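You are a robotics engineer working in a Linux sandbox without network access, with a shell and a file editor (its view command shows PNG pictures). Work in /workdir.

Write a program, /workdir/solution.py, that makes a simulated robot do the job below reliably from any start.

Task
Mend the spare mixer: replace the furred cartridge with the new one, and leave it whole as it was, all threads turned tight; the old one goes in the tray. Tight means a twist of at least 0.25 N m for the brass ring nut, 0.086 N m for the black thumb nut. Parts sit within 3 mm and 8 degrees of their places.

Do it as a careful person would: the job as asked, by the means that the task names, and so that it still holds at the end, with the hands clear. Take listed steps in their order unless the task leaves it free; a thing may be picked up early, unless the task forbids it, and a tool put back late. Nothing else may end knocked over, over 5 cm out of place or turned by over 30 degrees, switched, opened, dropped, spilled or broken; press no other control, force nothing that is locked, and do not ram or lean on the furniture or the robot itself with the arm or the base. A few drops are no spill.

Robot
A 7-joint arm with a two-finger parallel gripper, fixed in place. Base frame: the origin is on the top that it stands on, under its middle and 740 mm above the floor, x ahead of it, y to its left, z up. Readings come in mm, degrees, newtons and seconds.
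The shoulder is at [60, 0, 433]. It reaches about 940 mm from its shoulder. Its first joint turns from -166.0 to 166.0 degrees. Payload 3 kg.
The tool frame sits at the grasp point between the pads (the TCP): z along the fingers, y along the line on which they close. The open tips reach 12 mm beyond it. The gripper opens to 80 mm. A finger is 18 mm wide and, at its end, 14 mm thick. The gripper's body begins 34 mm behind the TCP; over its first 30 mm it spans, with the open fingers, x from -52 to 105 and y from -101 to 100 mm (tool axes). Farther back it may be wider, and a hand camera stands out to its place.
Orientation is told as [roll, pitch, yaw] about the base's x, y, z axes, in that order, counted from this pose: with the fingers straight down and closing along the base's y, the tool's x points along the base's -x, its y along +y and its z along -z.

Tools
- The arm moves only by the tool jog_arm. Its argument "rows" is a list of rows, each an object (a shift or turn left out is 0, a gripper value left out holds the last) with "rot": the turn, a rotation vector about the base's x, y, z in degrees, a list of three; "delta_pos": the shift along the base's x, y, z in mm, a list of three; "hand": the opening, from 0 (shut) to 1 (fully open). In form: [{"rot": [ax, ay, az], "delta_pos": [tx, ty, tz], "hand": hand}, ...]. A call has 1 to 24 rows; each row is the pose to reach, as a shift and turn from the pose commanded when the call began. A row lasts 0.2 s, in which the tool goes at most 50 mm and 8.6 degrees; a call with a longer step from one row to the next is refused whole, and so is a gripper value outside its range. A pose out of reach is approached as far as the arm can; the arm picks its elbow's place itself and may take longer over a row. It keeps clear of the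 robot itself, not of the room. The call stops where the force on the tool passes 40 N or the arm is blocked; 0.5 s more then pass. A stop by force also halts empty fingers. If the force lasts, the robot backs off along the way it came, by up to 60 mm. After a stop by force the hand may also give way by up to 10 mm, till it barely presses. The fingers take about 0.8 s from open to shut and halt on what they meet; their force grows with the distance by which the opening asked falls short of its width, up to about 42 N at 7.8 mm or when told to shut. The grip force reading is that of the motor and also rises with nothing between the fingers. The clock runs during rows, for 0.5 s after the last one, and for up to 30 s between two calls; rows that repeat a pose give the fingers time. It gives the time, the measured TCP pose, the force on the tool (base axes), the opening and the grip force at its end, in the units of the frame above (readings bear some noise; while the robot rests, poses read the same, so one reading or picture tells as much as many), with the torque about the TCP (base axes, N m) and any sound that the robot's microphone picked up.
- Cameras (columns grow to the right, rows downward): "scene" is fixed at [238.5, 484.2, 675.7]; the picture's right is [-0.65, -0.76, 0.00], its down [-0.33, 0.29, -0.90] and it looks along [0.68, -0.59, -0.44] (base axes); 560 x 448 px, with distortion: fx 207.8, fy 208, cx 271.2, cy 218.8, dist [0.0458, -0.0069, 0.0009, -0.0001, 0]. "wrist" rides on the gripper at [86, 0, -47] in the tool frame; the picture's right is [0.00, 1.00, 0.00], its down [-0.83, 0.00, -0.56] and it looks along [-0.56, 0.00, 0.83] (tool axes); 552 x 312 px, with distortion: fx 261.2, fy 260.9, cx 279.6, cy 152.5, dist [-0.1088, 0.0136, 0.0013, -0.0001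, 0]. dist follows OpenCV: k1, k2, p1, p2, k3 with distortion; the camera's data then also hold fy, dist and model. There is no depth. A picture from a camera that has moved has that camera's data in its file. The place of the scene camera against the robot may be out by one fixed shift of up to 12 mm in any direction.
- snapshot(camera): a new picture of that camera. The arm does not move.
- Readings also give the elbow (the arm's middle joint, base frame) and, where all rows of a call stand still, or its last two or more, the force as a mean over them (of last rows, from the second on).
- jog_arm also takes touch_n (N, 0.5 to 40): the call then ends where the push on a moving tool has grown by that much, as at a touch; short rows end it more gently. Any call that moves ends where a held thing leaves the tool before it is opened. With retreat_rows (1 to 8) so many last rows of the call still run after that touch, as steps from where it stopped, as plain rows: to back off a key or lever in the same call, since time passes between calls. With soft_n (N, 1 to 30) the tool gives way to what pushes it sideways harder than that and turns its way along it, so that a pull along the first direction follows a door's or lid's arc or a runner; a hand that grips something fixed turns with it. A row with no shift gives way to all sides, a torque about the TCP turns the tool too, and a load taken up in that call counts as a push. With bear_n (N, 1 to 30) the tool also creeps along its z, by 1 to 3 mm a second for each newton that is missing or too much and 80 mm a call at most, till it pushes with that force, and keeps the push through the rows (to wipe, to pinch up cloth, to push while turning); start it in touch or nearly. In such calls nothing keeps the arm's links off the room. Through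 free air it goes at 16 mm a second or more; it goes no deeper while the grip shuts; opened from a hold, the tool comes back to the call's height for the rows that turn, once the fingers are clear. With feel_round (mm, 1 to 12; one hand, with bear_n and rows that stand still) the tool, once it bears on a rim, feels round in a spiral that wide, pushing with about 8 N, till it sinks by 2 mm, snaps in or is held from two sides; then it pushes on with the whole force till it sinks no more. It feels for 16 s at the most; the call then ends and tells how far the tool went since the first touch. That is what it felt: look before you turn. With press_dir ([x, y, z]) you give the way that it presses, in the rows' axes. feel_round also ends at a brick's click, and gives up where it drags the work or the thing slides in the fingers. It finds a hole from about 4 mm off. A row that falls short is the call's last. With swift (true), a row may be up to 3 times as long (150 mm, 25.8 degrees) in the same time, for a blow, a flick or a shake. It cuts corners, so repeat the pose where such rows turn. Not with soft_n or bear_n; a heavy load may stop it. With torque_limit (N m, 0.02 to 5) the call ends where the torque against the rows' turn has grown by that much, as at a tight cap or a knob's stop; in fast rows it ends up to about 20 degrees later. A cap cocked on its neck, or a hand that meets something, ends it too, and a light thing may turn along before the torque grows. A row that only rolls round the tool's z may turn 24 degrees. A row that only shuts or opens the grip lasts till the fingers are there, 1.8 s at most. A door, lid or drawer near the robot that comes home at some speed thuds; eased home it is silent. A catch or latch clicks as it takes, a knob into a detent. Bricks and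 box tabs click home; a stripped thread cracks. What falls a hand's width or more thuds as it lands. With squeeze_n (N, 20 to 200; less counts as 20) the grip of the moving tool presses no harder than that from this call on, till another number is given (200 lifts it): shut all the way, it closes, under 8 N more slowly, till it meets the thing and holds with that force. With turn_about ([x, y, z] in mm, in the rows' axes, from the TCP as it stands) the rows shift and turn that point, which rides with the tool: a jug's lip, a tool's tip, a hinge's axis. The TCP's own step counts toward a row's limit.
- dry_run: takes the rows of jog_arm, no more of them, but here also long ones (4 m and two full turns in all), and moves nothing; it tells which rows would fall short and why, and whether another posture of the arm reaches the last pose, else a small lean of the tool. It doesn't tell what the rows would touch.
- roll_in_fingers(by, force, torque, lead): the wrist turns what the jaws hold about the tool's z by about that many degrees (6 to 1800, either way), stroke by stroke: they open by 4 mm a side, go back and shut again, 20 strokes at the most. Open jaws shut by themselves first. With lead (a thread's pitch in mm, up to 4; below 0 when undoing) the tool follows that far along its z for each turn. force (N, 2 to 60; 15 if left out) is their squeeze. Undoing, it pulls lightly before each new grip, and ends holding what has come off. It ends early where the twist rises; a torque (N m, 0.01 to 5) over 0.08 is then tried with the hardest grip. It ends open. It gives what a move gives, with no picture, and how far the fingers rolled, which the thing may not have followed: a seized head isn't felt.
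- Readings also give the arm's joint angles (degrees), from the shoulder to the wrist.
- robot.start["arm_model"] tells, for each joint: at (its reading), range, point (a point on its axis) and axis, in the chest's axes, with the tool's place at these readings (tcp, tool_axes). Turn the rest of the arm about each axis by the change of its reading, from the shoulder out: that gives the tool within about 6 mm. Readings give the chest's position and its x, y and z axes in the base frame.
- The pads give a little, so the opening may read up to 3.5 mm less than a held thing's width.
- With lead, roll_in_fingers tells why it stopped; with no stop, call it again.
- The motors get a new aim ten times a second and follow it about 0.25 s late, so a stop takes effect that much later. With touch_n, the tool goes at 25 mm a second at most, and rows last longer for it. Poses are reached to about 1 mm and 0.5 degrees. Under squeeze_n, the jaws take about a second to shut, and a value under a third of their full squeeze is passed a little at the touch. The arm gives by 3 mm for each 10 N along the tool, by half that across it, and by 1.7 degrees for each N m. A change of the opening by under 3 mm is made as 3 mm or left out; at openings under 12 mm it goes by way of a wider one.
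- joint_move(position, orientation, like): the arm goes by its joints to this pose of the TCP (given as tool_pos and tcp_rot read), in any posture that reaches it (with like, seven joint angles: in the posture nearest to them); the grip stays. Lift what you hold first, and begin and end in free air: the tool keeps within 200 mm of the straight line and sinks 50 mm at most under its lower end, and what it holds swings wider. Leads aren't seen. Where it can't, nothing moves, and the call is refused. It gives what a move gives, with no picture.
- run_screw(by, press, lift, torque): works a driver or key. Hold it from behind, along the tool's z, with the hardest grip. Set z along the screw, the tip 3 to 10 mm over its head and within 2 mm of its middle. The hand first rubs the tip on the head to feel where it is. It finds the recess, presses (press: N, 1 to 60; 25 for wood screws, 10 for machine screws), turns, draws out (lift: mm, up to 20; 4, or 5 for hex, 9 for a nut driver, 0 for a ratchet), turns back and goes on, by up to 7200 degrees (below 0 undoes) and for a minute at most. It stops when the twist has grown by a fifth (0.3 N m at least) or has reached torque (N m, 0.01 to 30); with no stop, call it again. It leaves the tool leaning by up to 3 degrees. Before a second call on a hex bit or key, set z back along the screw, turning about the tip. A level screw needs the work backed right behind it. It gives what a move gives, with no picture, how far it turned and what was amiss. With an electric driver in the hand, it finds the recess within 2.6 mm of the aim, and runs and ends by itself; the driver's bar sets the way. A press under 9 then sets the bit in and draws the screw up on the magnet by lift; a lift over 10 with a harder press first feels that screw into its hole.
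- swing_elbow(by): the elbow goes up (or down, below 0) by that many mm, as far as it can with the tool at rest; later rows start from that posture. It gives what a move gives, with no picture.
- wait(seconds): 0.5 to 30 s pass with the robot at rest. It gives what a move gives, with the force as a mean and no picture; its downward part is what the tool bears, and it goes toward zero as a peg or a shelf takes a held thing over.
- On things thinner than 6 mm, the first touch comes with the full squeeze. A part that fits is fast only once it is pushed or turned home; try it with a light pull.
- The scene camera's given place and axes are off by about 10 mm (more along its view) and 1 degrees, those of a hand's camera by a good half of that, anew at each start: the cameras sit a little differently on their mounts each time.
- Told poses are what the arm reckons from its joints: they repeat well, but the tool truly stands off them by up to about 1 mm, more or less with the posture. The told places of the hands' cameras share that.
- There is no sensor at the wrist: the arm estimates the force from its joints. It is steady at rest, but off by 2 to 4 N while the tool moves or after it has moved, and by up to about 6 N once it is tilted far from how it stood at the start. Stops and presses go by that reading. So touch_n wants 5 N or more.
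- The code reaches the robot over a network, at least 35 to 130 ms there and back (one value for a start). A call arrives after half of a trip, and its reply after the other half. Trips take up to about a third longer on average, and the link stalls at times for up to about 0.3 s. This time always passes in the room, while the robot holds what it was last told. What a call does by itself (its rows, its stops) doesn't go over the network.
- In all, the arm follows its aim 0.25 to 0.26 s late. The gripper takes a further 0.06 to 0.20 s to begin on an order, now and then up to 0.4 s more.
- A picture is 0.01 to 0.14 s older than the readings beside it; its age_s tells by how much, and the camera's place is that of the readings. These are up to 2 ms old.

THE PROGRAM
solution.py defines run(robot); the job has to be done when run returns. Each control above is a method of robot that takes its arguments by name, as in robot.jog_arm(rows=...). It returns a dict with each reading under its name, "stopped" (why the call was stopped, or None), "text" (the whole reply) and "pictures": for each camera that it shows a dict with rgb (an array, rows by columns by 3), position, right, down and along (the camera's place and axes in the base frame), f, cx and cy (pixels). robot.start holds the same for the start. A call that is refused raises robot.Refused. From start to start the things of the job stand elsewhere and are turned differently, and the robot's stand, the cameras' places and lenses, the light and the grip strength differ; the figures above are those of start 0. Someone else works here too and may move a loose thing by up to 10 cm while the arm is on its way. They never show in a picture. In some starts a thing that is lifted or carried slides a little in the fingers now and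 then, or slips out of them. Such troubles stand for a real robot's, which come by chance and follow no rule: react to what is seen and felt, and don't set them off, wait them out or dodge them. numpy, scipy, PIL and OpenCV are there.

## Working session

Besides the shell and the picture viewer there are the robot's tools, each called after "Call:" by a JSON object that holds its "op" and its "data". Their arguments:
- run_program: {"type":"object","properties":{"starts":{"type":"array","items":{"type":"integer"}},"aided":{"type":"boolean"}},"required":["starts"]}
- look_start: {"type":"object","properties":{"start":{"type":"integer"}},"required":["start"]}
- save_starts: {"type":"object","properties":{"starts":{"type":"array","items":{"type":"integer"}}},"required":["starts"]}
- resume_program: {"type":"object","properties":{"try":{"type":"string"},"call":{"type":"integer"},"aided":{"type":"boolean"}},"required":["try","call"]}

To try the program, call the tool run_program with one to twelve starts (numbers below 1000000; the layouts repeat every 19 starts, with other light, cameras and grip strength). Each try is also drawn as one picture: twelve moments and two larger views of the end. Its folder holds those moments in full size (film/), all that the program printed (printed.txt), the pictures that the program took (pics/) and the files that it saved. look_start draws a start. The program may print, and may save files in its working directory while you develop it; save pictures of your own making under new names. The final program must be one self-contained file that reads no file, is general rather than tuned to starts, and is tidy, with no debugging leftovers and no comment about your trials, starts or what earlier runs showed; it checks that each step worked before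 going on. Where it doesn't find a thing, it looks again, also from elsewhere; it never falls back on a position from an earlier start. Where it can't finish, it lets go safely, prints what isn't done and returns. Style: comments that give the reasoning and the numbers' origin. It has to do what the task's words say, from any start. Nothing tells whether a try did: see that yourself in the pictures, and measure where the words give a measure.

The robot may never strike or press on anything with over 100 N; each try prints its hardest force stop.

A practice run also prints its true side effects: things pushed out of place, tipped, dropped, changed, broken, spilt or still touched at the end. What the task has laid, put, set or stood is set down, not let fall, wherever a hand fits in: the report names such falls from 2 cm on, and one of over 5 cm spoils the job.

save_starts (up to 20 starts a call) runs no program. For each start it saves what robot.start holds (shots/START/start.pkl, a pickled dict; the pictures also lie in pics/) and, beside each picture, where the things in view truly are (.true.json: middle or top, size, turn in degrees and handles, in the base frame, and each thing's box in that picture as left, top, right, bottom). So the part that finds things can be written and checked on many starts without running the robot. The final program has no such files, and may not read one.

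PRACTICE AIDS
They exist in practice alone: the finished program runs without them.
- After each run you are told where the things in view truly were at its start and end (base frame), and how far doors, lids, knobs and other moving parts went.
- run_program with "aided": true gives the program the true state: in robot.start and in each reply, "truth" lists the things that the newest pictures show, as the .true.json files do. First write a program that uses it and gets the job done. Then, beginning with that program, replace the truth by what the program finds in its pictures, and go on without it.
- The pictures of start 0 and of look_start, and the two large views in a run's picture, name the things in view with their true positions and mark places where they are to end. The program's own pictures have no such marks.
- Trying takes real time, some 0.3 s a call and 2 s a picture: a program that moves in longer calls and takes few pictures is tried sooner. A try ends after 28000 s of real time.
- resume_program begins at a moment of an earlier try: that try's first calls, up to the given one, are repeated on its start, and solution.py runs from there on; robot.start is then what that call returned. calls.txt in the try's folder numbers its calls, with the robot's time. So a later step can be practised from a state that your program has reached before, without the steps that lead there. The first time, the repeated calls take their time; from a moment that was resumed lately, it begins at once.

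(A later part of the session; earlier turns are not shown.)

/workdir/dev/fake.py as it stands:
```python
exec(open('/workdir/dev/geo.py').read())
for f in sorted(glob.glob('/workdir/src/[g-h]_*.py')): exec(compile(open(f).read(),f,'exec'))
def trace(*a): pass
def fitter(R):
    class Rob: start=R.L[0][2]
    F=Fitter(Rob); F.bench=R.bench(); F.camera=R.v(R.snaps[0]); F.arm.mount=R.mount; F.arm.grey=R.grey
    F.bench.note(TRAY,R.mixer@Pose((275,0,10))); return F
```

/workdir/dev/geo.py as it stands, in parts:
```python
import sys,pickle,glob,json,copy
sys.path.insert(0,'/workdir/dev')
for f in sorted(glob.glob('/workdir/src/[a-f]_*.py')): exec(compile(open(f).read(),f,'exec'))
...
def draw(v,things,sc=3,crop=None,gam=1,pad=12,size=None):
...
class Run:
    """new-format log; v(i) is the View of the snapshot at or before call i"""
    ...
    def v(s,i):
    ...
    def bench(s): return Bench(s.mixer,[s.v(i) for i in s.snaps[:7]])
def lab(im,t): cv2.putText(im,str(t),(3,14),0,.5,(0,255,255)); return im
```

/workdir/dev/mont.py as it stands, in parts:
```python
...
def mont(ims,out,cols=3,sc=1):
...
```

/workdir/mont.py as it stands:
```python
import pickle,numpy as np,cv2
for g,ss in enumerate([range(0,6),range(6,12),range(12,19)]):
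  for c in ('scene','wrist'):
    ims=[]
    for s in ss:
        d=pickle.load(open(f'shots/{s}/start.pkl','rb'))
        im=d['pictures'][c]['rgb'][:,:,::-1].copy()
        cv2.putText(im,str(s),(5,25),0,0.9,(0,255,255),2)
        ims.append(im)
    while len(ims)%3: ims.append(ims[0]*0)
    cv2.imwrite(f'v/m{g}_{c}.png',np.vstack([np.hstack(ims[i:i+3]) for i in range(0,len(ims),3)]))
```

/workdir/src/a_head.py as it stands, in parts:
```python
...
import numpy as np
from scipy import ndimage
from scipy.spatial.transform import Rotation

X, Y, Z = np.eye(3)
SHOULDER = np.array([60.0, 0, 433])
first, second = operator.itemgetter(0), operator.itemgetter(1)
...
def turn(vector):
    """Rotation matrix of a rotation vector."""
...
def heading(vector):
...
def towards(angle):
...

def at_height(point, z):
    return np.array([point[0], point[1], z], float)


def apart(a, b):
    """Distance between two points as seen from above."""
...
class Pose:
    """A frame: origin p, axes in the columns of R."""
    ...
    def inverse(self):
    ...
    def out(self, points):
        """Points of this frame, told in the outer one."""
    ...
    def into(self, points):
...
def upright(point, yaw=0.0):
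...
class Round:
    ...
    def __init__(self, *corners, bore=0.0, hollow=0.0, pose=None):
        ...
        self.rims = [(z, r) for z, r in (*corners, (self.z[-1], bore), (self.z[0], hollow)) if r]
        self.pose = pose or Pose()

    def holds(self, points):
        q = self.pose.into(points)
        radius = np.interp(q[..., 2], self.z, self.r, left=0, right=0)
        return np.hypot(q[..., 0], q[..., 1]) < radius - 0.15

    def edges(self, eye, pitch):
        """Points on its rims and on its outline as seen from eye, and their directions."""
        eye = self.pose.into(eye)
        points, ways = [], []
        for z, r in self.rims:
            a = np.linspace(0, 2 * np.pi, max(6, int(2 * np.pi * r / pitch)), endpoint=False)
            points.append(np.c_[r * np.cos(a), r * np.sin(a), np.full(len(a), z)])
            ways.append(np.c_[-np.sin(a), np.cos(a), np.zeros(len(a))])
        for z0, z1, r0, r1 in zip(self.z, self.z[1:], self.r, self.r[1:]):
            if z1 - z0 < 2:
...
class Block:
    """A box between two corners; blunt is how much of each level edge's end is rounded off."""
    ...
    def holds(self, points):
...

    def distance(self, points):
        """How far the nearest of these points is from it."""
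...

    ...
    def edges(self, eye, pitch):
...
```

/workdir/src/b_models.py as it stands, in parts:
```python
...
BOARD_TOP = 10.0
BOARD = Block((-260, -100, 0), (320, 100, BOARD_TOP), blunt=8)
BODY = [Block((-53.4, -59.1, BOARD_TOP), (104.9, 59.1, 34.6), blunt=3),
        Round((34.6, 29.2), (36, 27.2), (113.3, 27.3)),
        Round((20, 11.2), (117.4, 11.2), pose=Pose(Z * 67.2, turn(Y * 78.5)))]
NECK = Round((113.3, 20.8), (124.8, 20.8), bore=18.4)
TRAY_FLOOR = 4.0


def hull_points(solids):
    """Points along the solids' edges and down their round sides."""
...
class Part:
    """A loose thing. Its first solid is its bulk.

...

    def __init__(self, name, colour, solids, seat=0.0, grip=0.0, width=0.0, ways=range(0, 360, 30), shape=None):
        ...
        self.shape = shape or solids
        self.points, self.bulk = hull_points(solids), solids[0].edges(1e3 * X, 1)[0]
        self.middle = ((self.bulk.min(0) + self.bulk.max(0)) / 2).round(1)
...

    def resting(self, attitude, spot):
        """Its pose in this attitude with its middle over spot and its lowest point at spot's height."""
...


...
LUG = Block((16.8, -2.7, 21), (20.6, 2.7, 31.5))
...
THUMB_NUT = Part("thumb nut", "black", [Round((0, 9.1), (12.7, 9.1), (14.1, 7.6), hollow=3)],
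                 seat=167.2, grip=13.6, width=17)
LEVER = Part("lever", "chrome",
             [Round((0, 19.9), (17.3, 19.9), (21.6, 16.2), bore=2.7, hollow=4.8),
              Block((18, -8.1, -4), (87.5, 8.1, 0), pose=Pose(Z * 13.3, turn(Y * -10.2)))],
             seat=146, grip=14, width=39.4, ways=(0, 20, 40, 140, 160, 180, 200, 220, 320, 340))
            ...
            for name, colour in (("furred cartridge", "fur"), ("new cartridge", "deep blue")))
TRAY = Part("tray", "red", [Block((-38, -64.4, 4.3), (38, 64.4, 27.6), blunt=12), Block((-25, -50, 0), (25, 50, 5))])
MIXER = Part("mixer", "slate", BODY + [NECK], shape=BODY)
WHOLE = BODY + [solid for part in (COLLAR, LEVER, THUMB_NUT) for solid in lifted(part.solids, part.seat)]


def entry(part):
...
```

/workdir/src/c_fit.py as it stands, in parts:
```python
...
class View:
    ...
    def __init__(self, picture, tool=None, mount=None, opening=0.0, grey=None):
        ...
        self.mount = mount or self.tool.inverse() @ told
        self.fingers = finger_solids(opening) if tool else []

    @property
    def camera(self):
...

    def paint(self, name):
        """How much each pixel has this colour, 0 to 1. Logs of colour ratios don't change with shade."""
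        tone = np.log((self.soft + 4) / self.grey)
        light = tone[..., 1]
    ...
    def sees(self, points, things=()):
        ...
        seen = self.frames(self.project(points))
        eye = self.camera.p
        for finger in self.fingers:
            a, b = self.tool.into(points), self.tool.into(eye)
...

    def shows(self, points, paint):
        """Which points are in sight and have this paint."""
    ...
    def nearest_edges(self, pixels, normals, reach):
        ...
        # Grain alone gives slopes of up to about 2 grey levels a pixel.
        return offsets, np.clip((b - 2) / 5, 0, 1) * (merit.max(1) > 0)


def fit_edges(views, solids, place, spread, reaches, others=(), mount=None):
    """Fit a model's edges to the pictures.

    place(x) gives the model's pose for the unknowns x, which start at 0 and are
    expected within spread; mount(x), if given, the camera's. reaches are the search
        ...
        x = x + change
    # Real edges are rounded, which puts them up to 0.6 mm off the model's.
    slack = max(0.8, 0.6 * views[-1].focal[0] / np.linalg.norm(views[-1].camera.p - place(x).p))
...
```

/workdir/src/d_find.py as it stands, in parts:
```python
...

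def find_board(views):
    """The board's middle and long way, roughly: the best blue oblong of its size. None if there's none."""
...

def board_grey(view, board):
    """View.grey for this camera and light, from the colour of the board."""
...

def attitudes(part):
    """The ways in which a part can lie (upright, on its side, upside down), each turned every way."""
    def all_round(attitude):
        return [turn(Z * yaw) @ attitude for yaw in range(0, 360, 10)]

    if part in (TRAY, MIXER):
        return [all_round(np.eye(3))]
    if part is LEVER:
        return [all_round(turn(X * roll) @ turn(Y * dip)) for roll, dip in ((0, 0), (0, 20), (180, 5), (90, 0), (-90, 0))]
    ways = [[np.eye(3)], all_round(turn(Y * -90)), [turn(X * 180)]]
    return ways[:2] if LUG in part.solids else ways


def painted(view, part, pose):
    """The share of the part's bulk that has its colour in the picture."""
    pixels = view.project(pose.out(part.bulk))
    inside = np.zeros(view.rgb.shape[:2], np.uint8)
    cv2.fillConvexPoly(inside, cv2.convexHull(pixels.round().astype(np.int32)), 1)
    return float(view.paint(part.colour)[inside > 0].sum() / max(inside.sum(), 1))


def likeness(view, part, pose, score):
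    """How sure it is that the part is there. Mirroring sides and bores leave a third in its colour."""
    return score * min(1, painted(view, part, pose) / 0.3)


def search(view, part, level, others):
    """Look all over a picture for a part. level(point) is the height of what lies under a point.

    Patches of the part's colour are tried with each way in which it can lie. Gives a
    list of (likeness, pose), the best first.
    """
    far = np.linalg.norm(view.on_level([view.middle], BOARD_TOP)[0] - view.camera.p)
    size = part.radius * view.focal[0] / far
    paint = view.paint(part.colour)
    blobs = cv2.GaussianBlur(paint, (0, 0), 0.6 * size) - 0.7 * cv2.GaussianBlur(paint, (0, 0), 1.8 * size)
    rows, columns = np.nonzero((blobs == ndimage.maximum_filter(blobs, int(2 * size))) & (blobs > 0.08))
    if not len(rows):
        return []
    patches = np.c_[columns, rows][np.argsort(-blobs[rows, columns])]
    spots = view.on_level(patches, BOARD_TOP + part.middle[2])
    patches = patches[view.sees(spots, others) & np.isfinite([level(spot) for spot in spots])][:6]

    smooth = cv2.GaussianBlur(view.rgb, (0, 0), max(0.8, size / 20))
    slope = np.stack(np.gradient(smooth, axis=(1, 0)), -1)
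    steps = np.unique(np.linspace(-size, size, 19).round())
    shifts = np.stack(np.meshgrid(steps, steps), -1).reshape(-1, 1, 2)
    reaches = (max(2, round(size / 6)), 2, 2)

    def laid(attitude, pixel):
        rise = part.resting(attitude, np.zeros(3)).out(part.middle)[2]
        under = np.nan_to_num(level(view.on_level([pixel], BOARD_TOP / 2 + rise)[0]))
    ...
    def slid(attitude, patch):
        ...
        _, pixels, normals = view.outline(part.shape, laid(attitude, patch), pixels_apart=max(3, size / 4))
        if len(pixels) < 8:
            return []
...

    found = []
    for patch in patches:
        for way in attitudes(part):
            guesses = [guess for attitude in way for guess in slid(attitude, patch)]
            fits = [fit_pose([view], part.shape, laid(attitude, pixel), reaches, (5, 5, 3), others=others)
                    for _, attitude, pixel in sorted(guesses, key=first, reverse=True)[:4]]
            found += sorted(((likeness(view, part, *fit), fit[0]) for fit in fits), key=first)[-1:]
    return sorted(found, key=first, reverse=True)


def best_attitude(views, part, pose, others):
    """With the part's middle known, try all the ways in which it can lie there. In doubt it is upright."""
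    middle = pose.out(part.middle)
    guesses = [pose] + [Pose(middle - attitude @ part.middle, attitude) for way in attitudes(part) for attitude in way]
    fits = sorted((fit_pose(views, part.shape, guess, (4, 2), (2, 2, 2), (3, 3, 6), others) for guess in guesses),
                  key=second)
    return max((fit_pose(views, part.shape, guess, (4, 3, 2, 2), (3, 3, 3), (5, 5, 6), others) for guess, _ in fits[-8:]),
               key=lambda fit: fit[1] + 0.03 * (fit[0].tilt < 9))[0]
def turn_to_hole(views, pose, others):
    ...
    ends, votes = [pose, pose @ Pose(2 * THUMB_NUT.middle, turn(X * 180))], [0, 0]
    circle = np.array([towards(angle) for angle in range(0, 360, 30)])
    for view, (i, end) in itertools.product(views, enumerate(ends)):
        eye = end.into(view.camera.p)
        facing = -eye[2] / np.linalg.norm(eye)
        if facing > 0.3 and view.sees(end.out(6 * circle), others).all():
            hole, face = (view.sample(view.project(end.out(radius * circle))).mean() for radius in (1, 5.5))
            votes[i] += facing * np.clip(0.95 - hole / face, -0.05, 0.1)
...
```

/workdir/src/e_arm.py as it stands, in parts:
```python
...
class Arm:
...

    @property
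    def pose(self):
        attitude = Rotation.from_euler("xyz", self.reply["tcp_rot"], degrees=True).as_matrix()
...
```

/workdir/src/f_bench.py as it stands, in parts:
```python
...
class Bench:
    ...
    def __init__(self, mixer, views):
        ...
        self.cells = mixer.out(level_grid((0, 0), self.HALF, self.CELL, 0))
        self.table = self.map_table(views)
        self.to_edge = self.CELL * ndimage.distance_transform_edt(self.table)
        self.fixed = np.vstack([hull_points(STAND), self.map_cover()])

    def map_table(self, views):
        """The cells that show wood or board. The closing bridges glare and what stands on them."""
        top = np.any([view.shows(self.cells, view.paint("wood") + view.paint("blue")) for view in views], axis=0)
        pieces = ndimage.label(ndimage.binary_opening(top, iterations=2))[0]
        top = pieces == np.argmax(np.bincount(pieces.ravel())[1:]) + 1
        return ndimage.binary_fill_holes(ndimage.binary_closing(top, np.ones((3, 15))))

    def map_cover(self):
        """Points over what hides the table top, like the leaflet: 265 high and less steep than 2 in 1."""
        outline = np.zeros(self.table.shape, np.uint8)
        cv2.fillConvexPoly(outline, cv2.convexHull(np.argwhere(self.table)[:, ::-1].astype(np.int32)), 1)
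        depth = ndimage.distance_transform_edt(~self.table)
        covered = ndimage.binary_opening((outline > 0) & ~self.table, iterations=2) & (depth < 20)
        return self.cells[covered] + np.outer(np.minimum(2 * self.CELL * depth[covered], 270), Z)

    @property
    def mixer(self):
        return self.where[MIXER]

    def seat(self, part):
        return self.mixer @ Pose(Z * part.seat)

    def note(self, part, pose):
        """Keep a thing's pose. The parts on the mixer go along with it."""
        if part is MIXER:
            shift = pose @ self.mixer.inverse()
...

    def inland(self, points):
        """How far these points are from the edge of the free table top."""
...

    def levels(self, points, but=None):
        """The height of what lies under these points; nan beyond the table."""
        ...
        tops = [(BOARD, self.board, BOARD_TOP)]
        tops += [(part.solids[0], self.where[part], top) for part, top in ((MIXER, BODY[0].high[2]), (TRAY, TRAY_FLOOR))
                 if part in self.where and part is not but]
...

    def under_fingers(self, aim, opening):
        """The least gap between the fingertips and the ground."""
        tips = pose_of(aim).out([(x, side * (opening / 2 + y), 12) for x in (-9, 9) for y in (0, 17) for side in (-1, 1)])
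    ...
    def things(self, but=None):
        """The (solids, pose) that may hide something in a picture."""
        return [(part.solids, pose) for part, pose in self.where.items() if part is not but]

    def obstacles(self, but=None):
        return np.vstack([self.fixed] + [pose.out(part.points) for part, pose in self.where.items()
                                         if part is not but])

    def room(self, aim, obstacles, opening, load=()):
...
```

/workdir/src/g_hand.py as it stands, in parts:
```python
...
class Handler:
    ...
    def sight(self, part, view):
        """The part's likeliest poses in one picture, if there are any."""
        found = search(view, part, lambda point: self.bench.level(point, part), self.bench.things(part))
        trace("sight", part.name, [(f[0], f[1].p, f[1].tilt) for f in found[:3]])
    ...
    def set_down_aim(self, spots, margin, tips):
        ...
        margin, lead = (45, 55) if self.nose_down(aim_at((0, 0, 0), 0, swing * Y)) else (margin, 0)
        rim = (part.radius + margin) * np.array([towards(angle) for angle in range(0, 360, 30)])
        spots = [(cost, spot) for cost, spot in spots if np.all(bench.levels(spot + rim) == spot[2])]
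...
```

View /workdir/v/a.png

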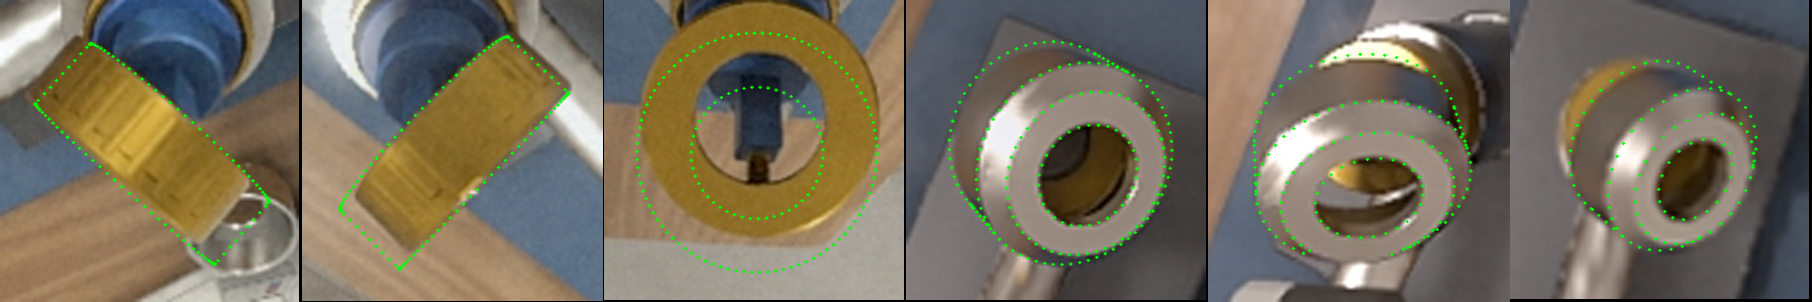

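```bash
cd /workdir && python - <<'E'
import sys
sys.path.insert(0,'/workdir/dev'); from ed import ed
ed('a',"from scipy import ndimage\n","from scipy import ndimage\nfrom scipy.sparse.csgraph import dijkstra\n",
'''def at_height(point, z):''','''def circle(radius):
    return radius * np.array([towards(angle) for angle in range(0, 360, 30)])


def at_height(point, z):''')
ed('b',"TRAY_FLOOR = 4.0\n","""TRAY_FLOOR = 4.0
LEAFLET = Block((-210, 0, -40), (210, 297, 0), pose=Pose(Z * 7, turn(X * 60)))      # an A3 sheet on an easel
""")
ed('d',("def find_board(views):","def board_grey"),'''def find_oblong(grid, votes, size):
    """The middle and long way of the oblong with most votes inside and fewest round it. None if there's none."""
    near = level_grid((0, 0), 360, apart(grid[0, 0], grid[0, 1]), 0)
    best, found = 0.2, None
    for yaw in range(0, 180, 2):
        outside = np.max(np.abs(upright((0, 0, 0), yaw).into(near)[..., :2]) - np.divide(size, 2), -1)
        shape = np.select([outside < 0, outside < 40], [1, -0.5]) / np.sum(outside < 0)
        match = cv2.filter2D(np.float32(votes), -1, np.float32(shape), borderType=cv2.BORDER_CONSTANT)
        if match.max() > best:
            best = match.max()
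            found = upright(grid.reshape(-1, 3)[match.argmax()], heading(grid[0, 1] - grid[0, 0]) + yaw)
    return found


def find_board(views):
    """The board's middle and long way, roughly. What isn't blue may only be hidden, so it counts for less."""
    grid = level_grid(SHOULDER, 1000, 8, BOARD_TOP)
    votes = sum(view.sees(grid) * np.where(view.shows(grid, view.paint("blue")), 1, -0.3) for view in views)
    return find_oblong(grid, votes, (BOARD.high - BOARD.low)[:2])


''',
("def attitudes(part):","def painted"),'''def attitudes(part):
    """The ways in which a part can lie or lean on something, each turned every way."""
    def all_round(attitude):
        return [turn(Z * yaw) @ attitude for yaw in range(0, 360, 10 if part.span > 1.5 * part.radius else 20)]

    if part in (TRAY, MIXER):
        return [all_round(np.eye(3))]
    if part is LEVER:
        return [all_round(turn(X * roll) @ turn(Y * dip))
                for roll, dip in ((0, 0), (0, 20), (180, 5), (90, -10), (-90, -10), (30, 0), (-30, 0))]
    if LUG in part.solids:
        return [[np.eye(3)], *(all_round(turn(Y * -tilt)) for tilt in (65, 90, 110))]
    return [[np.eye(3)], [turn(X * 180)], *(all_round(turn(Y * -tilt)) for tilt in (35, 90, 140))]


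''',
("def search(view","    smooth = cv2.GaussianBlur"),'''def search(view, part, bench):
    """Look all over a picture for a part. Gives a list of (likeness, pose), the best first.

    Patches of the part's colour are tried with each way in which it can lie.
    """
    others = bench.things(part)
    far = np.linalg.norm(view.on_level([view.middle], BOARD_TOP)[0] - view.camera.p)
    size = part.radius * view.focal[0] / far
    paint = view.paint(part.colour)
    blobs = cv2.GaussianBlur(paint, (0, 0), 0.6 * size) - 0.7 * cv2.GaussianBlur(paint, (0, 0), 1.8 * size)
    rows, columns = np.nonzero((blobs == ndimage.maximum_filter(blobs, int(2 * size))) & (blobs > 0.08))
    patches = np.c_[columns, rows][np.argsort(-blobs[rows, columns])]
    levels = ((patch, bench.level_seen(view, patch, part)) for patch in patches)
    patches = itertools.islice(((patch, level) for patch, level in levels if level is not None), 6)

''',
("    def laid(attitude, pixel):","        if len(pixels) < 8"),'''    def laid(attitude, pixel, level):
        rise = part.resting(attitude, np.zeros(3)).out(part.middle)[2]
        return part.resting(attitude, at_height(view.on_level([pixel], level + rise)[0], level))

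    def slid(attitude, patch, level):
        """The best few of the outline's shifts round the patch: edges should run along it, not across."""
        _, pixels, normals = view.outline(part.shape, laid(attitude, patch, level), pixels_apart=max(3, size / 4))
''',
("    found = []\n    for patch in patches","def best_attitude"),'''    found = []
    for (patch, level), way in itertools.product(patches, attitudes(part)):
        guesses = [guess for attitude in way for guess in slid(attitude, patch, level)]
        fits = [fit_pose([view], part.shape, laid(attitude, pixel, level), reaches, (5, 5, 3), (2, 2, 6), others)
                for _, attitude, pixel in sorted(guesses, key=first, reverse=True)[:3]]
        found += sorted(((likeness(view, part, *fit), fit[0]) for fit in fits if bench.has_room(part, fit[0])),
                        key=first)[-1:]
    return sorted(found, key=first, reverse=True)


def best_near(views, part, pose, others):
    """The best fit from starts round a pose. Fits can stick a few mm off, along the longest edges."""
    return max((fit_pose(views, part.shape, Pose(np.multiply(way, part.radius / 4)) @ pose, (6, 4, 2, 2),
                         (3, 3, 3), (4, 4, 6), others) for way in itertools.product((0, -1, 1), repeat=3)), key=second)


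''',
'''    circle = np.array([towards(angle) for angle in range(0, 360, 30)])
''','',"end.out(6 * circle)","end.out(circle(6))","end.out(radius * circle)","end.out(circle(radius))")

ed('f',("        self.table = self.map_table(views)","    @property\n    def mixer"),'''        table = self.map_table(views)
        self.fixed, self.fixed_points = [(STAND, Pose())], hull_points(STAND)
        leaflet = self.find_leaflet(views, table)
        if leaflet:
            sheet = (leaflet @ LEAFLET.pose).out(np.mgrid[-210:211:14, 0:309:14, -40:1:40].reshape(3, -1).T)
            self.fixed, self.fixed_points = self.fixed + [([LEAFLET], leaflet)], np.vstack([self.fixed_points, sheet])
            table &= ~Block((-210, 0, -1), (210, 300, 1), pose=leaflet).holds(self.cells)
        self.to_edge = self.CELL * ndimage.distance_transform_edt(table)

    def map_table(self, views):
        """The cells that show wood or board. The closing bridges glare and what stands on them."""
        top = np.any([view.shows(self.cells, view.paint("wood") + view.paint("blue")) for view in views], axis=0)
        pieces = ndimage.label(ndimage.binary_opening(top, iterations=2))[0]
        top = pieces == np.argmax(np.bincount(pieces.ravel())[1:]) + 1
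        return ndimage.binary_fill_holes(ndimage.binary_closing(top, np.ones((3, 15))))

    def find_leaflet(self, views, table):
        """The pose of the leaflet, which hides an oblong of the table top, or None."""
        outline = np.zeros(table.shape, np.uint8)
        cv2.fillConvexPoly(outline, cv2.convexHull(np.argwhere(table)[:, ::-1].astype(np.int32)), 1)
        foot = find_oblong(self.cells, (outline - 2.0 * table) * ~STAND[0].holds(self.cells + Z), (420, 100))
        if not foot:
            return None
        foot = min((foot @ upright((0, 0, 0), yaw) @ Pose(-50 * Y) for yaw in (0, 180)),
                   key=lambda front: apart(front.p, self.board.p))
        return max((fit_pose(views, [LEAFLET], foot @ upright(X * x, yaw), (24, 16, 10, 6, 3), (20, 20, 0.001),
                             (0.001, 0.001, 6), self.things()) for x in (-60, 0, 60) for yaw in (-8, 8)), key=second)[0]

''',
("    def under_fingers","    def under_fingers"[:0]+"        \"\"\"The least gap between the fingertips"),'''    def level_seen(self, view, pixel, part):
        """The height of the ground under a part that shows at this pixel; None if no part can be there."""
        heights = np.arange(np.ceil(BODY[0].high[2]), -2 - part.middle[2], -1)
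        points = view.on_level([pixel], heights[:, None] + part.middle[2])
        levels = self.levels(points, part)
        hit = np.argmax(levels >= heights)
        hiding = self.fixed + [(MIXER.solids, self.mixer)] * (part is not MIXER)
        return levels[hit] if np.isfinite(levels[-1]) and view.sees(points[[hit]], hiding)[0] else None

    def has_room(self, part, pose):
        """Whether a part could be at this pose: its core isn't inside anything else."""
        core = pose.out(np.vstack([part.middle, part.middle + circle(part.radius / 2)]))
        return not any(solid.holds(place.into(core)).any() for solids, place in self.things(part) for solid in solids)

    def under_fingers(self, aim, opening):
''',
"return [(part.solids, pose) for part, pose in self.where.items() if part is not but]","return self.fixed + [(part.solids, pose) for part, pose in self.where.items() if part is not but]",
'''        return np.vstack([self.fixed] + [pose.out(part.points) for part, pose in self.where.items()
                                         if part is not but])
''','''        return np.vstack([self.fixed_points] + [pose.out(part.points) for part, pose in self.where.items()
                                                if part is not but])

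    def carrying_way(self, part, start, goal):
        """Corners of the way on which a fall does least harm: over bare table, and far from its edge."""
        bare = np.ones(self.to_edge.shape, bool)
        bare[self.cell_of(self.obstacles(part))] = False
        aside = self.CELL * ndimage.distance_transform_edt(~ndimage.binary_fill_holes(~bare))
        harm = 1 + 6 * np.clip((part.radius + 30 - aside) / 30, 0, 1) + np.maximum(0, 170 - self.to_edge) / 25
        corners = np.vstack([at_height(start, 0), at_height(goal, 0), self.cells[40:84:4, 32:96:4].reshape(-1, 3)])
        legs = np.linspace(corners[:, None], corners, 40)
        costs = harm[self.cell_of(legs)].mean(0) * np.linalg.norm(legs[-1] - legs[0], axis=-1) + 20
        onward, way = dijkstra(costs, indices=1, return_predecessors=True)[1], [0]
        while way[-1] != 1:
            way.append(onward[way[-1]])
        return corners[way]
''',
("    def inland(self","    def levels"),'''    def cell_of(self, points):
        cells = np.round((np.clip(self.board.into(points), -self.HALF, self.HALF) + self.HALF) / self.CELL).astype(int)
        return cells[..., 1], cells[..., 0]

    def inland(self, points):
        """How far these points are from the edge of the free table top."""
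        return self.to_edge[self.cell_of(points)]

''')
ed('g',"search(view, part, lambda point: self.bench.level(point, part), self.bench.things(part))","search(view, part, self.bench)",
"(part.radius + margin) * np.array([towards(angle) for angle in range(0, 360, 30)])","circle(part.radius + margin)")
E
cat > dev/k2.py <<'E'
exec(open('/workdir/dev/geo.py').read())
import time
for d in sorted(sum((glob.glob(f'/workdir/runs/{g}') for g in sys.argv[1:]),[])):
    R=Run(d.split('/')[-1]); t0=time.time(); B=R.bench()
    t=next((t for l in R.L if isinstance(l[2],dict) for t in l[2].get('truth',[]) if 'leaflet' in t['name']),None)
    if len(B.fixed)<2: print(d[-11:],'NONE'); continue
    e=upright(t['centre'],t['yaw']).inverse()@B.fixed[1][1]
    print(d[-2:],(e.p[:2]+[0,98]).round(),round(e.yaw),'%.1fs'%(time.time()-t0),end=' | ')
E
python dev/k2.py '020_*' '019_*' '018_*' '015_*'
```

```text
38 [ 0. -0.] 0 1.5s | 39 [ 0. -0.] 0 1.6s | 40 [-0.  2.] 0 1.3s | 41 [-1.  1.] -1 1.3s | 42 [1. 1.] 0 1.2s | 43 [0. 1.] 0 1.4s | 44 [0. 2.] 0 1.6s | 45 [-0. -1.] 0 1.3s | 46 [1. 1.] 0 1.3s | 47 [-4. -1.] 1 1.2s | 48 [-0.  1.] 0 1.8s | 49 [-0.  1.] 0 1.4s | 47 [0. 0.] 0 1.3s | 50 [0. 1.] 0 1.2s | 51 [-0.  2.] 1 1.4s | 52 [169.   1.] 0 1.1s | 53 [-1.  0.] 0 1.4s | 54 [-0.  1.] 0 1.4s | 55 [0. 0.] 0 1.6s | 56 [0. 1.] 0 1.2s | 57 [0. 0.] 0 1.5s | 58 [1. 0.] 0 1.5s | 61 [0. 1.] 0 1.2s | 62 [0. 1.] 0 1.4s | 47 [2. 1.] 0 1.3s | 50 [-0.  1.] 0 1.2s | 53 [-1.  1.] 0 1.4s | 55 [-0.  0.] 0 1.6s | 57 [-1. -0.] 0 1.5s | 58 [ 1. -0.] 0 1.6s | 59 [-1.  1.] 0 1.2s | 60 [-1. -0.] 0 1.2s | 63 [-1.  1.] 0 1.6s | 64 [ 1. -1.] 0 1.2s | 65 [2. 0.] 1 1.2s | 67 [-1.  1.] 0 1.7s | 68 [-2.  1.] 0 1.4s | 69 [2. 1.] 0 1.1s | 70 [1. 1.] 1 1.3s | 71 [212.  -0.] 0 1.1s | 72 [1. 0.] 0 1.2s | 73 [0. 0.] 0 1.2s | 74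 [-0.  0.] 0 1.4s | 75 [111.   0.] 0 1.1s | 76 [ 0. -0.] 0 1.3s | 77 [-1.  0.] 0 1.6s | 78 [-0.  2.] 0 1.2s | 79 [-1.  2.] 0 1.3s | 
```

```bash
cd /workdir && python - <<'E'
import sys
sys.path.insert(0,'/workdir/dev'); from ed import ed
ed('f',("        return max((fit_pose(views, [LEAFLET]","    @property\n    def mixer"),'''        # What it hides fans out behind it, so its ends are known least.
        return max((fit_pose(views, [LEAFLET], foot @ upright(X * x, yaw), (24, 16, 10, 6, 3), (20, 20, 0.001),
                             (0.001, 0.001, 6), self.things()) for x in range(-210, 211, 70) for yaw in (-8, 8)),
                   key=second)[0]

''')
E
python dev/k2.py '020_*' '019_*' '018_*' '015_*' '017_*' | sed 's/ [0-9.]*s |/|/g; s/\. */ /g'
```

```text
38 [ 0 -0 ] 0| 39 [ 0 -0 ] 0| 40 [-0 2 ] 0| 41 [-1 1 ] -1| 42 [1 1 ] 0| 43 [0 1 ] 0| 44 [0 2 ] 0| 45 [ 0 -1 ] 0| 46 [1 1 ] 0| 47 [-4 -1 ] 1| 48 [-0 1 ] 0| 49 [-0 1 ] 0| 42 [0 2 ] 0| 44 [0 3 ] 0| 47 [-3 -0 ] 1| 47 [0 0 ] 0| 50 [0 1 ] 0| 51 [-0 2 ] 1| 52 [1 0 ] 0| 53 [-1 0 ] 0| 54 [-12 1 ] 0| 55 [0 0 ] 0| 56 [0 1 ] 0| 57 [0 0 ] 0| 58 [1 0 ] 0| 61 [0 1 ] 0| 62 [0 1 ] 0| 47 [2 1 ] 0| 50 [-0 1 ] 0| 53 [-12 1 ] 0| 55 [-0 0 ] 0| 57 [-1 -0 ] 0| 58 [ 1 -0 ] 0| 59 [-1 1 ] 0| 60 [-1 -0 ] 0| 63 [-1 1 ] 0| 64 [ 1 -1 ] 0| 65 [2 0 ] 1| 67 [-1 1 ] 0| 68 [-2 1 ] 0| 69 [2 1 ] 0| 70 [1 1 ] 1| 71 [0 0 ] 0| 72 [1 0 ] 0| 73 [0 0 ] 0| 74 [-0 0 ] 0| 75 [0 0 ] 0| 76 [ 0 -0 ] 0| 77 [-1 0 ] 0| 78 [-0 2 ] 0| 79 [-1 2 ] 0| 
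```

```bash
cd /workdir && cat >> dev/fake.py <<'E'
PARTS={p.name:p for p in (THUMB_NUT,LEVER,COLLAR,RING_NUT,OLD,NEW,TRAY)}
def truth_at(R,i,name,fwd=False):
    ks=[k for k in R.snaps if k>=i] if fwd else [k for k in R.snaps if k<=i][::-1]
    return next((t for k in ks for t in R.L[k][2].get('truth',[]) if name in t['name'] and 'centre' in t),None)
def state(F,R,i,but=None):
    """bench from the latest truth"""
    for n,p in PARTS.items():
        t=truth_at(R,i,n)
        if t and p is not but:
            c=(p.points.min(0)+p.points.max(0))/2*([1,1,1] if p is LEVER else [0,0,1])
            F.bench.where[p]=Pose(t['centre'],turn(Z*t['yaw'])@turn(X*t['tilt']))@Pose(-c)
E
cat > dev/k5.py <<'E'
exec(open('/workdir/dev/fake.py').read())
import re,time
from multiprocessing import Pool
cv2.setNumThreads(1)
EXTRA={'020_start71':('new cartridge',190,[655,200,27])}
def one(d):
    name=d.split('/')[-1]; out=[]
    ev=[(int(l.split()[0]),re.search(r'sight ([a-z ]*) \(',l)[1]) for l in open(d+'/trace.txt') if ' sight ' in l]
    ev=[e for e in ev if e[1] not in('tray','mixer') and e[0]>40 and (len(sys.argv)<3 or sys.argv[2] in e[1])][:14]
    if not ev: return out
    R=Run(name); F=fitter(R)
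    for i,n in ev:
        part=PARTS[n]; state(F,R,i,part); v=R.v(i); t=next((t for k,t in v.T.items() if n in k),None)
        t0=time.time(); f=search(v,part,F.bench); dt=time.time()-t0
        c=(part.points.min(0)+part.points.max(0))/2
        ok=[t is not None and apart(p.out(c),t['centre'])<14 for l,p in f]
        vis=0 if t is None else v.sees(t['centre']+circle(part.radius)+5*Z,F.bench.things(part)).mean()
        out.append((name[1:3]+'_'+name[9:],i,n,vis,max([0]+[l for (l,p),o in zip(f,ok) if o]),max([0]+[l for (l,p),o in zip(f,ok) if not o and (t is None or apart(p.out(c),t['centre'])>40)]),dt))
    return out
O=sum(Pool(2).map(one,sorted(glob.glob(f'/workdir/runs/{sys.argv[1]}')),1),[])
for n in PARTS:
    A=[o for o in O if o[2]==n]
    if not A: continue
    V=[o for o in A if o[3]>.8]
    print(n,len(A),'visible',len(V),'found',sum(o[4]>.42 for o in V),'first',sum(o[4]>max(.42,o[5]) for o in V),'false',sum(o[5]>.42 for o in A),'t %.1f'%np.mean([o[6] for o in A]))
    print('   miss',[(o[0],o[1],round(o[4],2)) for o in V if o[4]<=.42]); print('   false',[(o[0],o[1],round(o[5],2)) for o in A if o[5]>max(.42,o[4])])
E
export OMP_NUM_THREADS=1; time python dev/k5.py '0[12][890]_*' | sed 's/np.float64//g'
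```

```text
multiprocessing.pool.RemoteTraceback: 
"""
Traceback (most recent call last):
  File "/workdir/dev/k5.py", line 8, in one
    ev=[(int(l.split()[0]),re.search(r'sight ([a-z ]*) \(',l)[1]) for l in open(d+'/trace.txt') if ' sight ' in l]
                                                                           ~~~~^^^^^^^^^^^^^^^^
FileNotFoundError: [Errno 2] No such file or directory: '/workdir/runs/010_start3/trace.txt'
"""

The above exception was the direct cause of the following exception:

Traceback (most recent call last):
  File "/workdir/dev/k5.py", line 20, in <module>
    O=sum(Pool(2).map(one,sorted(glob.glob(f'/workdir/runs/{sys.argv[1]}')),1),[])
          ~~~~~~~~~~~^^^^^^^^^^^^^^^^^^^^^^^^^^^^^^^^^^^^^^^^^^^^^^^^^^^^^^^^^
FileNotFoundError: [Errno 2] No such file or directory: '/workdir/runs/010_start3/trace.txt'

real	3m53.121s
user	7m10.796s
sys	0m26.188s
```

```bash
cd /workdir && sed -i "s#sorted(glob.glob(f'/workdir/runs/{sys.argv\[1\]}'))#sorted(sum((glob.glob(f'/workdir/runs/{g}_*') for g in sys.argv[1].split(',')),[]))#" dev/k5.py; export OMP_NUM_THREADS=1; time python dev/k5.py 018,019,020 | sed 's/np.float64//g'
```

```text
thumb nut 49 visible 41 found 41 first 39 false 25 t 1.9
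   miss []
   false [('18_53', 69, 0.62), ('18_53', 71, 0.54), ('18_53', 389, 0.93), ('20_76', 72, 0.77), ('20_77', 140, 0.48), ('20_77', 143, 0.46)]
lever 17 visible 17 found 16 first 15 false 9 t 5.9
   miss [('18_57', 92, 0.41)]
   false [('19_60', 383, 0.63)]
collar 54 visible 25 found 14 first 14 false 20 t 1.0
   miss [('20_69', 126, 0), ('20_69', 132, 0), ('20_69', 152, 0), ('20_69', 155, 0), ('20_72', 103, 0), ('20_73', 110, 0), ('20_73', 128, 0), ('20_74', 106, 0), ('20_74', 112, 0), ('20_74', 120, 0), ('20_78', 146, 0.36)]
   false [('18_57', 117, 0.52), ('20_69', 129, 0.75), ('20_69', 132, 0.48), ('20_69', 152, 0.69), ('20_69', 155, 0.46), ('20_72', 103, 0.59), ('20_72', 118, 0.57), ('20_72', 127, 0.69), ('20_72', 130, 0.87), ('20_73', 119, 0.47), ('20_73', 123, 0.55), ('20_73', 125, 0.5), ('20_73', 128, 0.46), ('20_73', 142, 0.58), ('20_74', 109, 0.7), ('20_74', 112, 0.49), ('20_74', 120, 0.49), ('20_78', 146, 0.67)]
ring nut 18 visible 9 found 9 first 9 false 3 t 0.5
   miss []
   false [('20_71', 144, 0.87), ('20_71', 148, 0.8), ('20_71', 152, 0.78)]
furred cartridge 6 visible 0 found 0 first 0 false 0 t 0.0
   miss []
   false []
new cartridge 43 visible 39 found 31 first 31 false 7 t 4.7
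   miss [('20_68', 205, 0.19), ('20_70', 212, 0), ('20_70', 215, 0), ('20_70', 218, 0), ('20_70', 221, 0), ('20_70', 224, 0), ('20_70', 227, 0), ('20_75', 227, 0)]
   false [('20_71', 192, 0.59), ('20_71', 195, 0.56), ('20_71', 198, 0.65)]
real	4m27.190s
user	7m56.089s
sys	0m41.986s
```

```bash
cd /workdir && cat > dev/k6.py <<'E'
"""k6.py RUN:part:call ... : show search results"""
exec(open('/workdir/dev/fake.py').read())
ims=[]
for a in sys.argv[1:]:
    run,n,i=a.split(':'); i=int(i); R=Run(run.replace('_','_start')); F=fitter(R); n=next(k for k in PARTS if n in k); part=PARTS[n]; state(F,R,i,part); v=R.v(i)
    P=[]; ls=F.bench.level_seen
    def spy(v,px,p): r=ls(v,px,p); P.append((px,r)); return r
    F.bench.level_seen=spy
    f=search(v,part,F.bench); im=draw(v,[(part.shape,p) for l,p in f[:1]],1,None,.8)
    for px,r in P: cv2.circle(im,tuple(px),3,(0,0,255) if r is None else (0,255,255),-1)
    t=next((t for k,t in v.T.items() if n in k),None)
    if t: cv2.drawMarker(im,tuple(v.project(np.array(t['centre'])).astype(int)),(255,0,255),0,8)
    ims.append(lab(im,a+' %.2f'%(f[0][0] if f else 0)))
mont(ims,'/workdir/v/a.png',3)
E
python dev/k6.py 020_72:collar:103 020_73:collar:110 020_74:collar:106 020_74:collar:120 020_78:collar:146 020_72:collar:130 020_68:new:205 020_75:new:227 018_53:thumb:389 020_76:thumb:72 020_69:collar:129 020_74:collar:109
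```

```text
(no output)
```

View /workdir/v/a.png

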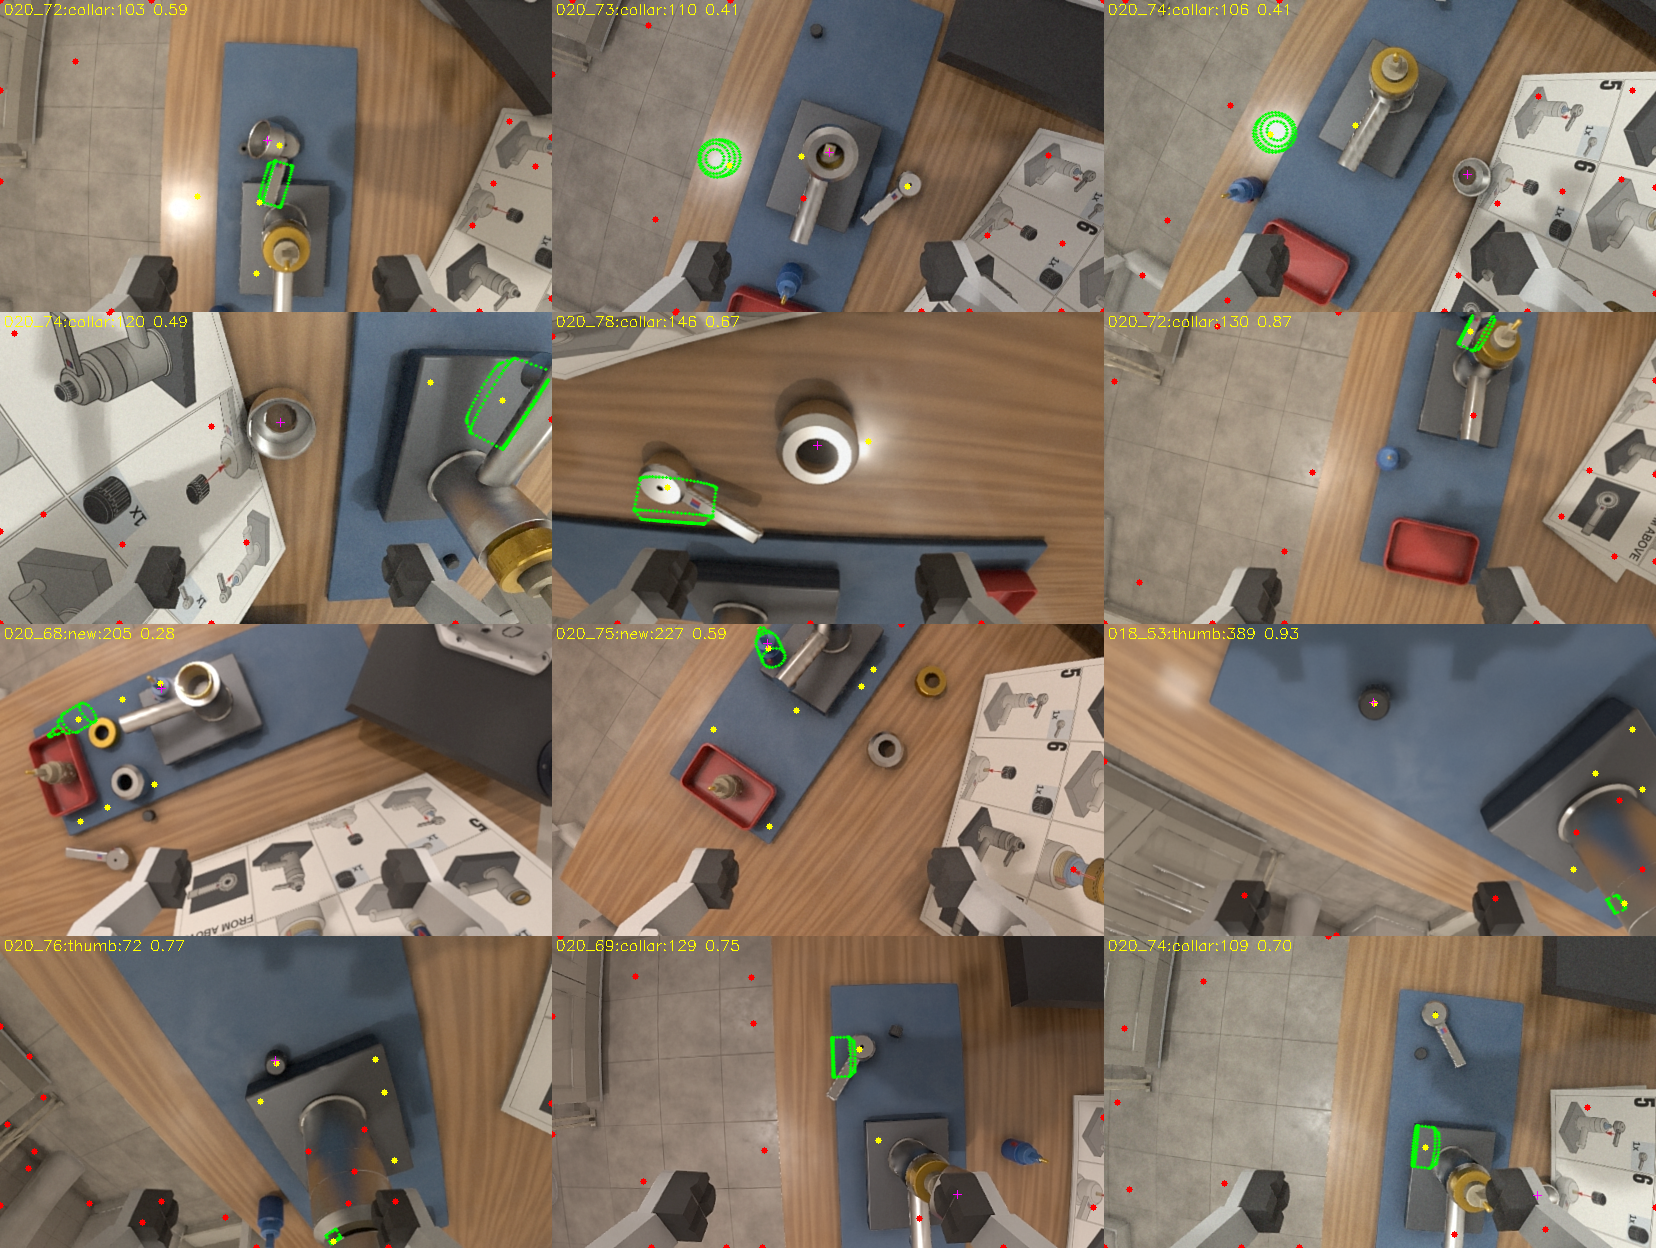

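```bash
cd /workdir && python - <<'E'
import sys
sys.path.insert(0,'/workdir/dev'); from ed import ed
ed('a','''        self.pose = pose or Pose()

    def holds(self, points):
        q = self.pose.into(points)
        radius = np.interp(q[..., 2], self.z, self.r, left=0, right=0)
        return np.hypot(q[..., 0], q[..., 1]) < radius - 0.15
''','''        self.pose = pose or Pose()

    def holds(self, points):
        q = self.pose.into(points)
        radius = np.interp(q[..., 2], self.z, self.r, left=0, right=0)
        return np.hypot(q[..., 0], q[..., 1]) < radius - 0.15

    def hides(self, points, eye):
        r = self.r.max()
        enter, leave = Block((-r, -r, self.z[0]), (r, r, self.z[-1]), pose=self.pose).passage(points, eye)
        hidden = enter < leave
        if hidden.any():
            shares = np.linspace(enter[hidden], leave[hidden], 20)[..., None]
            hidden[hidden] = self.holds(points[hidden] + shares * (eye - points[hidden])).any(0)
        return hidden
''',
'''    def distance(self, points):''','''    def passage(self, points, eye):
        """After what share of the way from each point to the eye that way enters and leaves it."""
        a, b = self.pose.into(points), self.pose.into(eye)
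        low, high = ((side - a) / (b - a + 1e-9) for side in (self.low + 0.15, self.high - 0.15))
        return np.minimum(low, high).max(-1, initial=0), np.maximum(low, high).min(-1, initial=1)

    def hides(self, points, eye):
        return np.less(*self.passage(points, eye))

    def distance(self, points):''')
ed('b',"hull_points(solids), solids[0].edges(1e3 * X, 1)[0]","hull_points(solids), self.shape[0].edges(1e3 * X, 1)[0]",
"Its first solid is its bulk.","The first solid of its shape is its bulk.",
('TRAY = Part(','MIXER = Part'),'''TRAY = Part("tray", "red",
            [Block(*np.sort([side * np.array([x, y, 0]), (38 * side, 64.4 * side, 27.6)], axis=0))
             for x, y in ((35.5, -64.4), (-38, 62)) for side in (-1, 1)],
            shape=[Block((-38, -64.4, 4.3), (38, 64.4, 27.6), blunt=12), Block((-25, -50, 0), (25, 50, 5))])
''')
ed('c',("        eye = self.camera.p\n        for finger","    def shows("),'''        rays = self.camera.p - points
        points = points + rays / np.linalg.norm(rays, axis=-1, keepdims=True)       # 1 mm off their own surface
        for solids, pose in [(self.fingers, self.tool), *things]:
            local, eye = pose.into(points[seen]), pose.into(self.camera.p)
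            seen[seen] = ~np.any([solid.hides(local, eye) for solid in solids], axis=0)
        return seen

''',
"        self.fingers = finger_solids(opening) if tool else []\n","        self.fingers = finger_solids(opening) if tool else []\n        self.bare = np.ones(self.rgb.shape[:2], np.float32)     # 0 where known things show\n",
'''* (merit.max(1) > 0)
''','''* (merit.max(1) > 0)

    def on_edges(self, offsets, weights, point):
        """Which offsets count as hits. Real edges are rounded, which puts them up to 0.6 mm off the model's."""
        slack = max(0.8, 0.6 * self.focal[0] / np.linalg.norm(self.camera.p - point))
        return np.minimum(1, 2 * weights) * (np.abs(offsets) < slack)
''',
("    # Real edges are rounded, which puts",None),'''    return x, float(np.mean(views[-1].on_edges(miss + slopes @ change, weights, place(x).p)))
''')
ed('d',("def painted(","    smooth = cv2"),'''def painted(view, part, pose):
    """The share of the part's bulk that has its colour in the picture."""
    pixels = view.project(pose.out(part.bulk))
    inside = np.zeros(view.rgb.shape[:2], np.uint8)
    cv2.fillConvexPoly(inside, cv2.convexHull(pixels.round().astype(np.int32)), 1)
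    return share(view.paint(part.colour)[inside > 0], view.bare[inside > 0])


def share(values, counting):
    """The mean of the values that count; less if fewer than half of them do."""
    return float(values @ counting / max(counting.sum(), len(counting) / 2, 12))


def likeness(view, part, pose, others):
    """How sure it is that the part is there. Mirroring sides and bores leave a third in its colour."""
    _, pixels, normals = view.outline(part.shape, pose, others)
    hits = view.on_edges(*view.nearest_edges(pixels, normals, 2), pose.p)
    return share(hits, view.sample(pixels, view.bare)[:, 0]) * min(1, painted(view, part, pose) / 0.3)


def search(view, part, ground, others):
    """Look all over a picture for a part. Gives a list of (likeness, pose), the best first.

    ground is the height of the bare ground that each pixel should show, or -1. Patches of
    the part's colour on it are tried with each way in which the part can lie.
    """
    view.bare = np.float32((ground >= 0) & (ndimage.morphological_gradient(ground, 5) == 0))
    far = np.linalg.norm(view.on_level([view.middle], BOARD_TOP)[0] - view.camera.p)
    size = part.radius * view.focal[0] / far
    paint = view.paint(part.colour) * view.bare
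    blobs = cv2.GaussianBlur(paint, (0, 0), 0.6 * size) - 0.7 * cv2.GaussianBlur(paint, (0, 0), 1.8 * size)
    rows, columns = np.nonzero((blobs == ndimage.maximum_filter(blobs, int(2 * size))) & (blobs > 0.08))
    patches = []
    for patch in np.c_[columns, rows][np.argsort(-blobs[rows, columns])][:6]:
        column, row = np.clip(patch + circle(1.5 * size)[:, :2], 0, view.size - 1).astype(int).T
        patches += [(patch, level) for level in np.unique(ground[row, column]) if level >= 0]

''',
'''        found += sorted(((likeness(view, part, *fit), fit[0]) for fit in fits if bench.has_room(part, fit[0])),
                        key=first)[-1:]
''','''        found += [(likeness(view, part, pose, others), pose) for pose, _ in sorted(fits, key=second)[-1:]]
''',
"slope = np.stack(np.gradient(smooth, axis=(1, 0)), -1)","slope = np.stack(np.gradient(smooth, axis=(1, 0)), -1) * view.bare[..., None, None]")
ed('f',("    def level_seen","    def under_fingers"),'''    def ground(self, view, but):
        """For each pixel, the height of the bare ground that it should show; -1 on known things and beyond the table."""
        pixels = np.indices(view.size).T.reshape(-1, 2)
        ground = np.full(len(pixels), -1.0)
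        things = self.things(but) + [([BOARD], self.board)]
        for level in np.unique(np.nan_to_num(self.levels(self.cells.reshape(-1, 3), but))):
            points = view.on_level(pixels, level)
            there = self.levels(points, but) == level
            there[there] = view.sees(points[there], things)
            ground[there] = level
        return ground.reshape(view.size[::-1])

''',"(part.solids[0], self.where[part], top)","(part.shape[0], self.where[part], top)")
ed('g',"search(view, part, self.bench)","search(view, part, self.bench.ground(view, part), self.bench.things(part))")
ed('c','''        """How much each pixel has this colour, 0 to 1. Logs of colour ratios don't change with shade."""
''','''        """How much each pixel has this colour, 0 to 1. Logs of colour ratios don't change with shade."""
''',"    def paint(self, name):","    def paint(self, name):")
E
sed -i 's/f=search(v,part,F.bench)/f=search(v,part,F.bench.ground(v,part),F.bench.things(part))/' dev/k5.py dev/k6.py
sed -i '/ls=F.bench.level_seen/d; /def spy/d; /level_seen=spy/d; /for px,r in P/c\    im[v.bare==0]//=2' dev/k6.py
time python dev/k6.py 020_72:collar:103 020_73:collar:110 020_74:collar:106 020_74:collar:120 020_78:collar:146 020_77:thumb:117 020_68:new:205 020_75:new:227 018_53:thumb:389 020_76:thumb:72 020_69:collar:129 020_77:thumb:129
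```

```text
real	1m1.634s
user	1m6.091s
sys	0m1.298s
```

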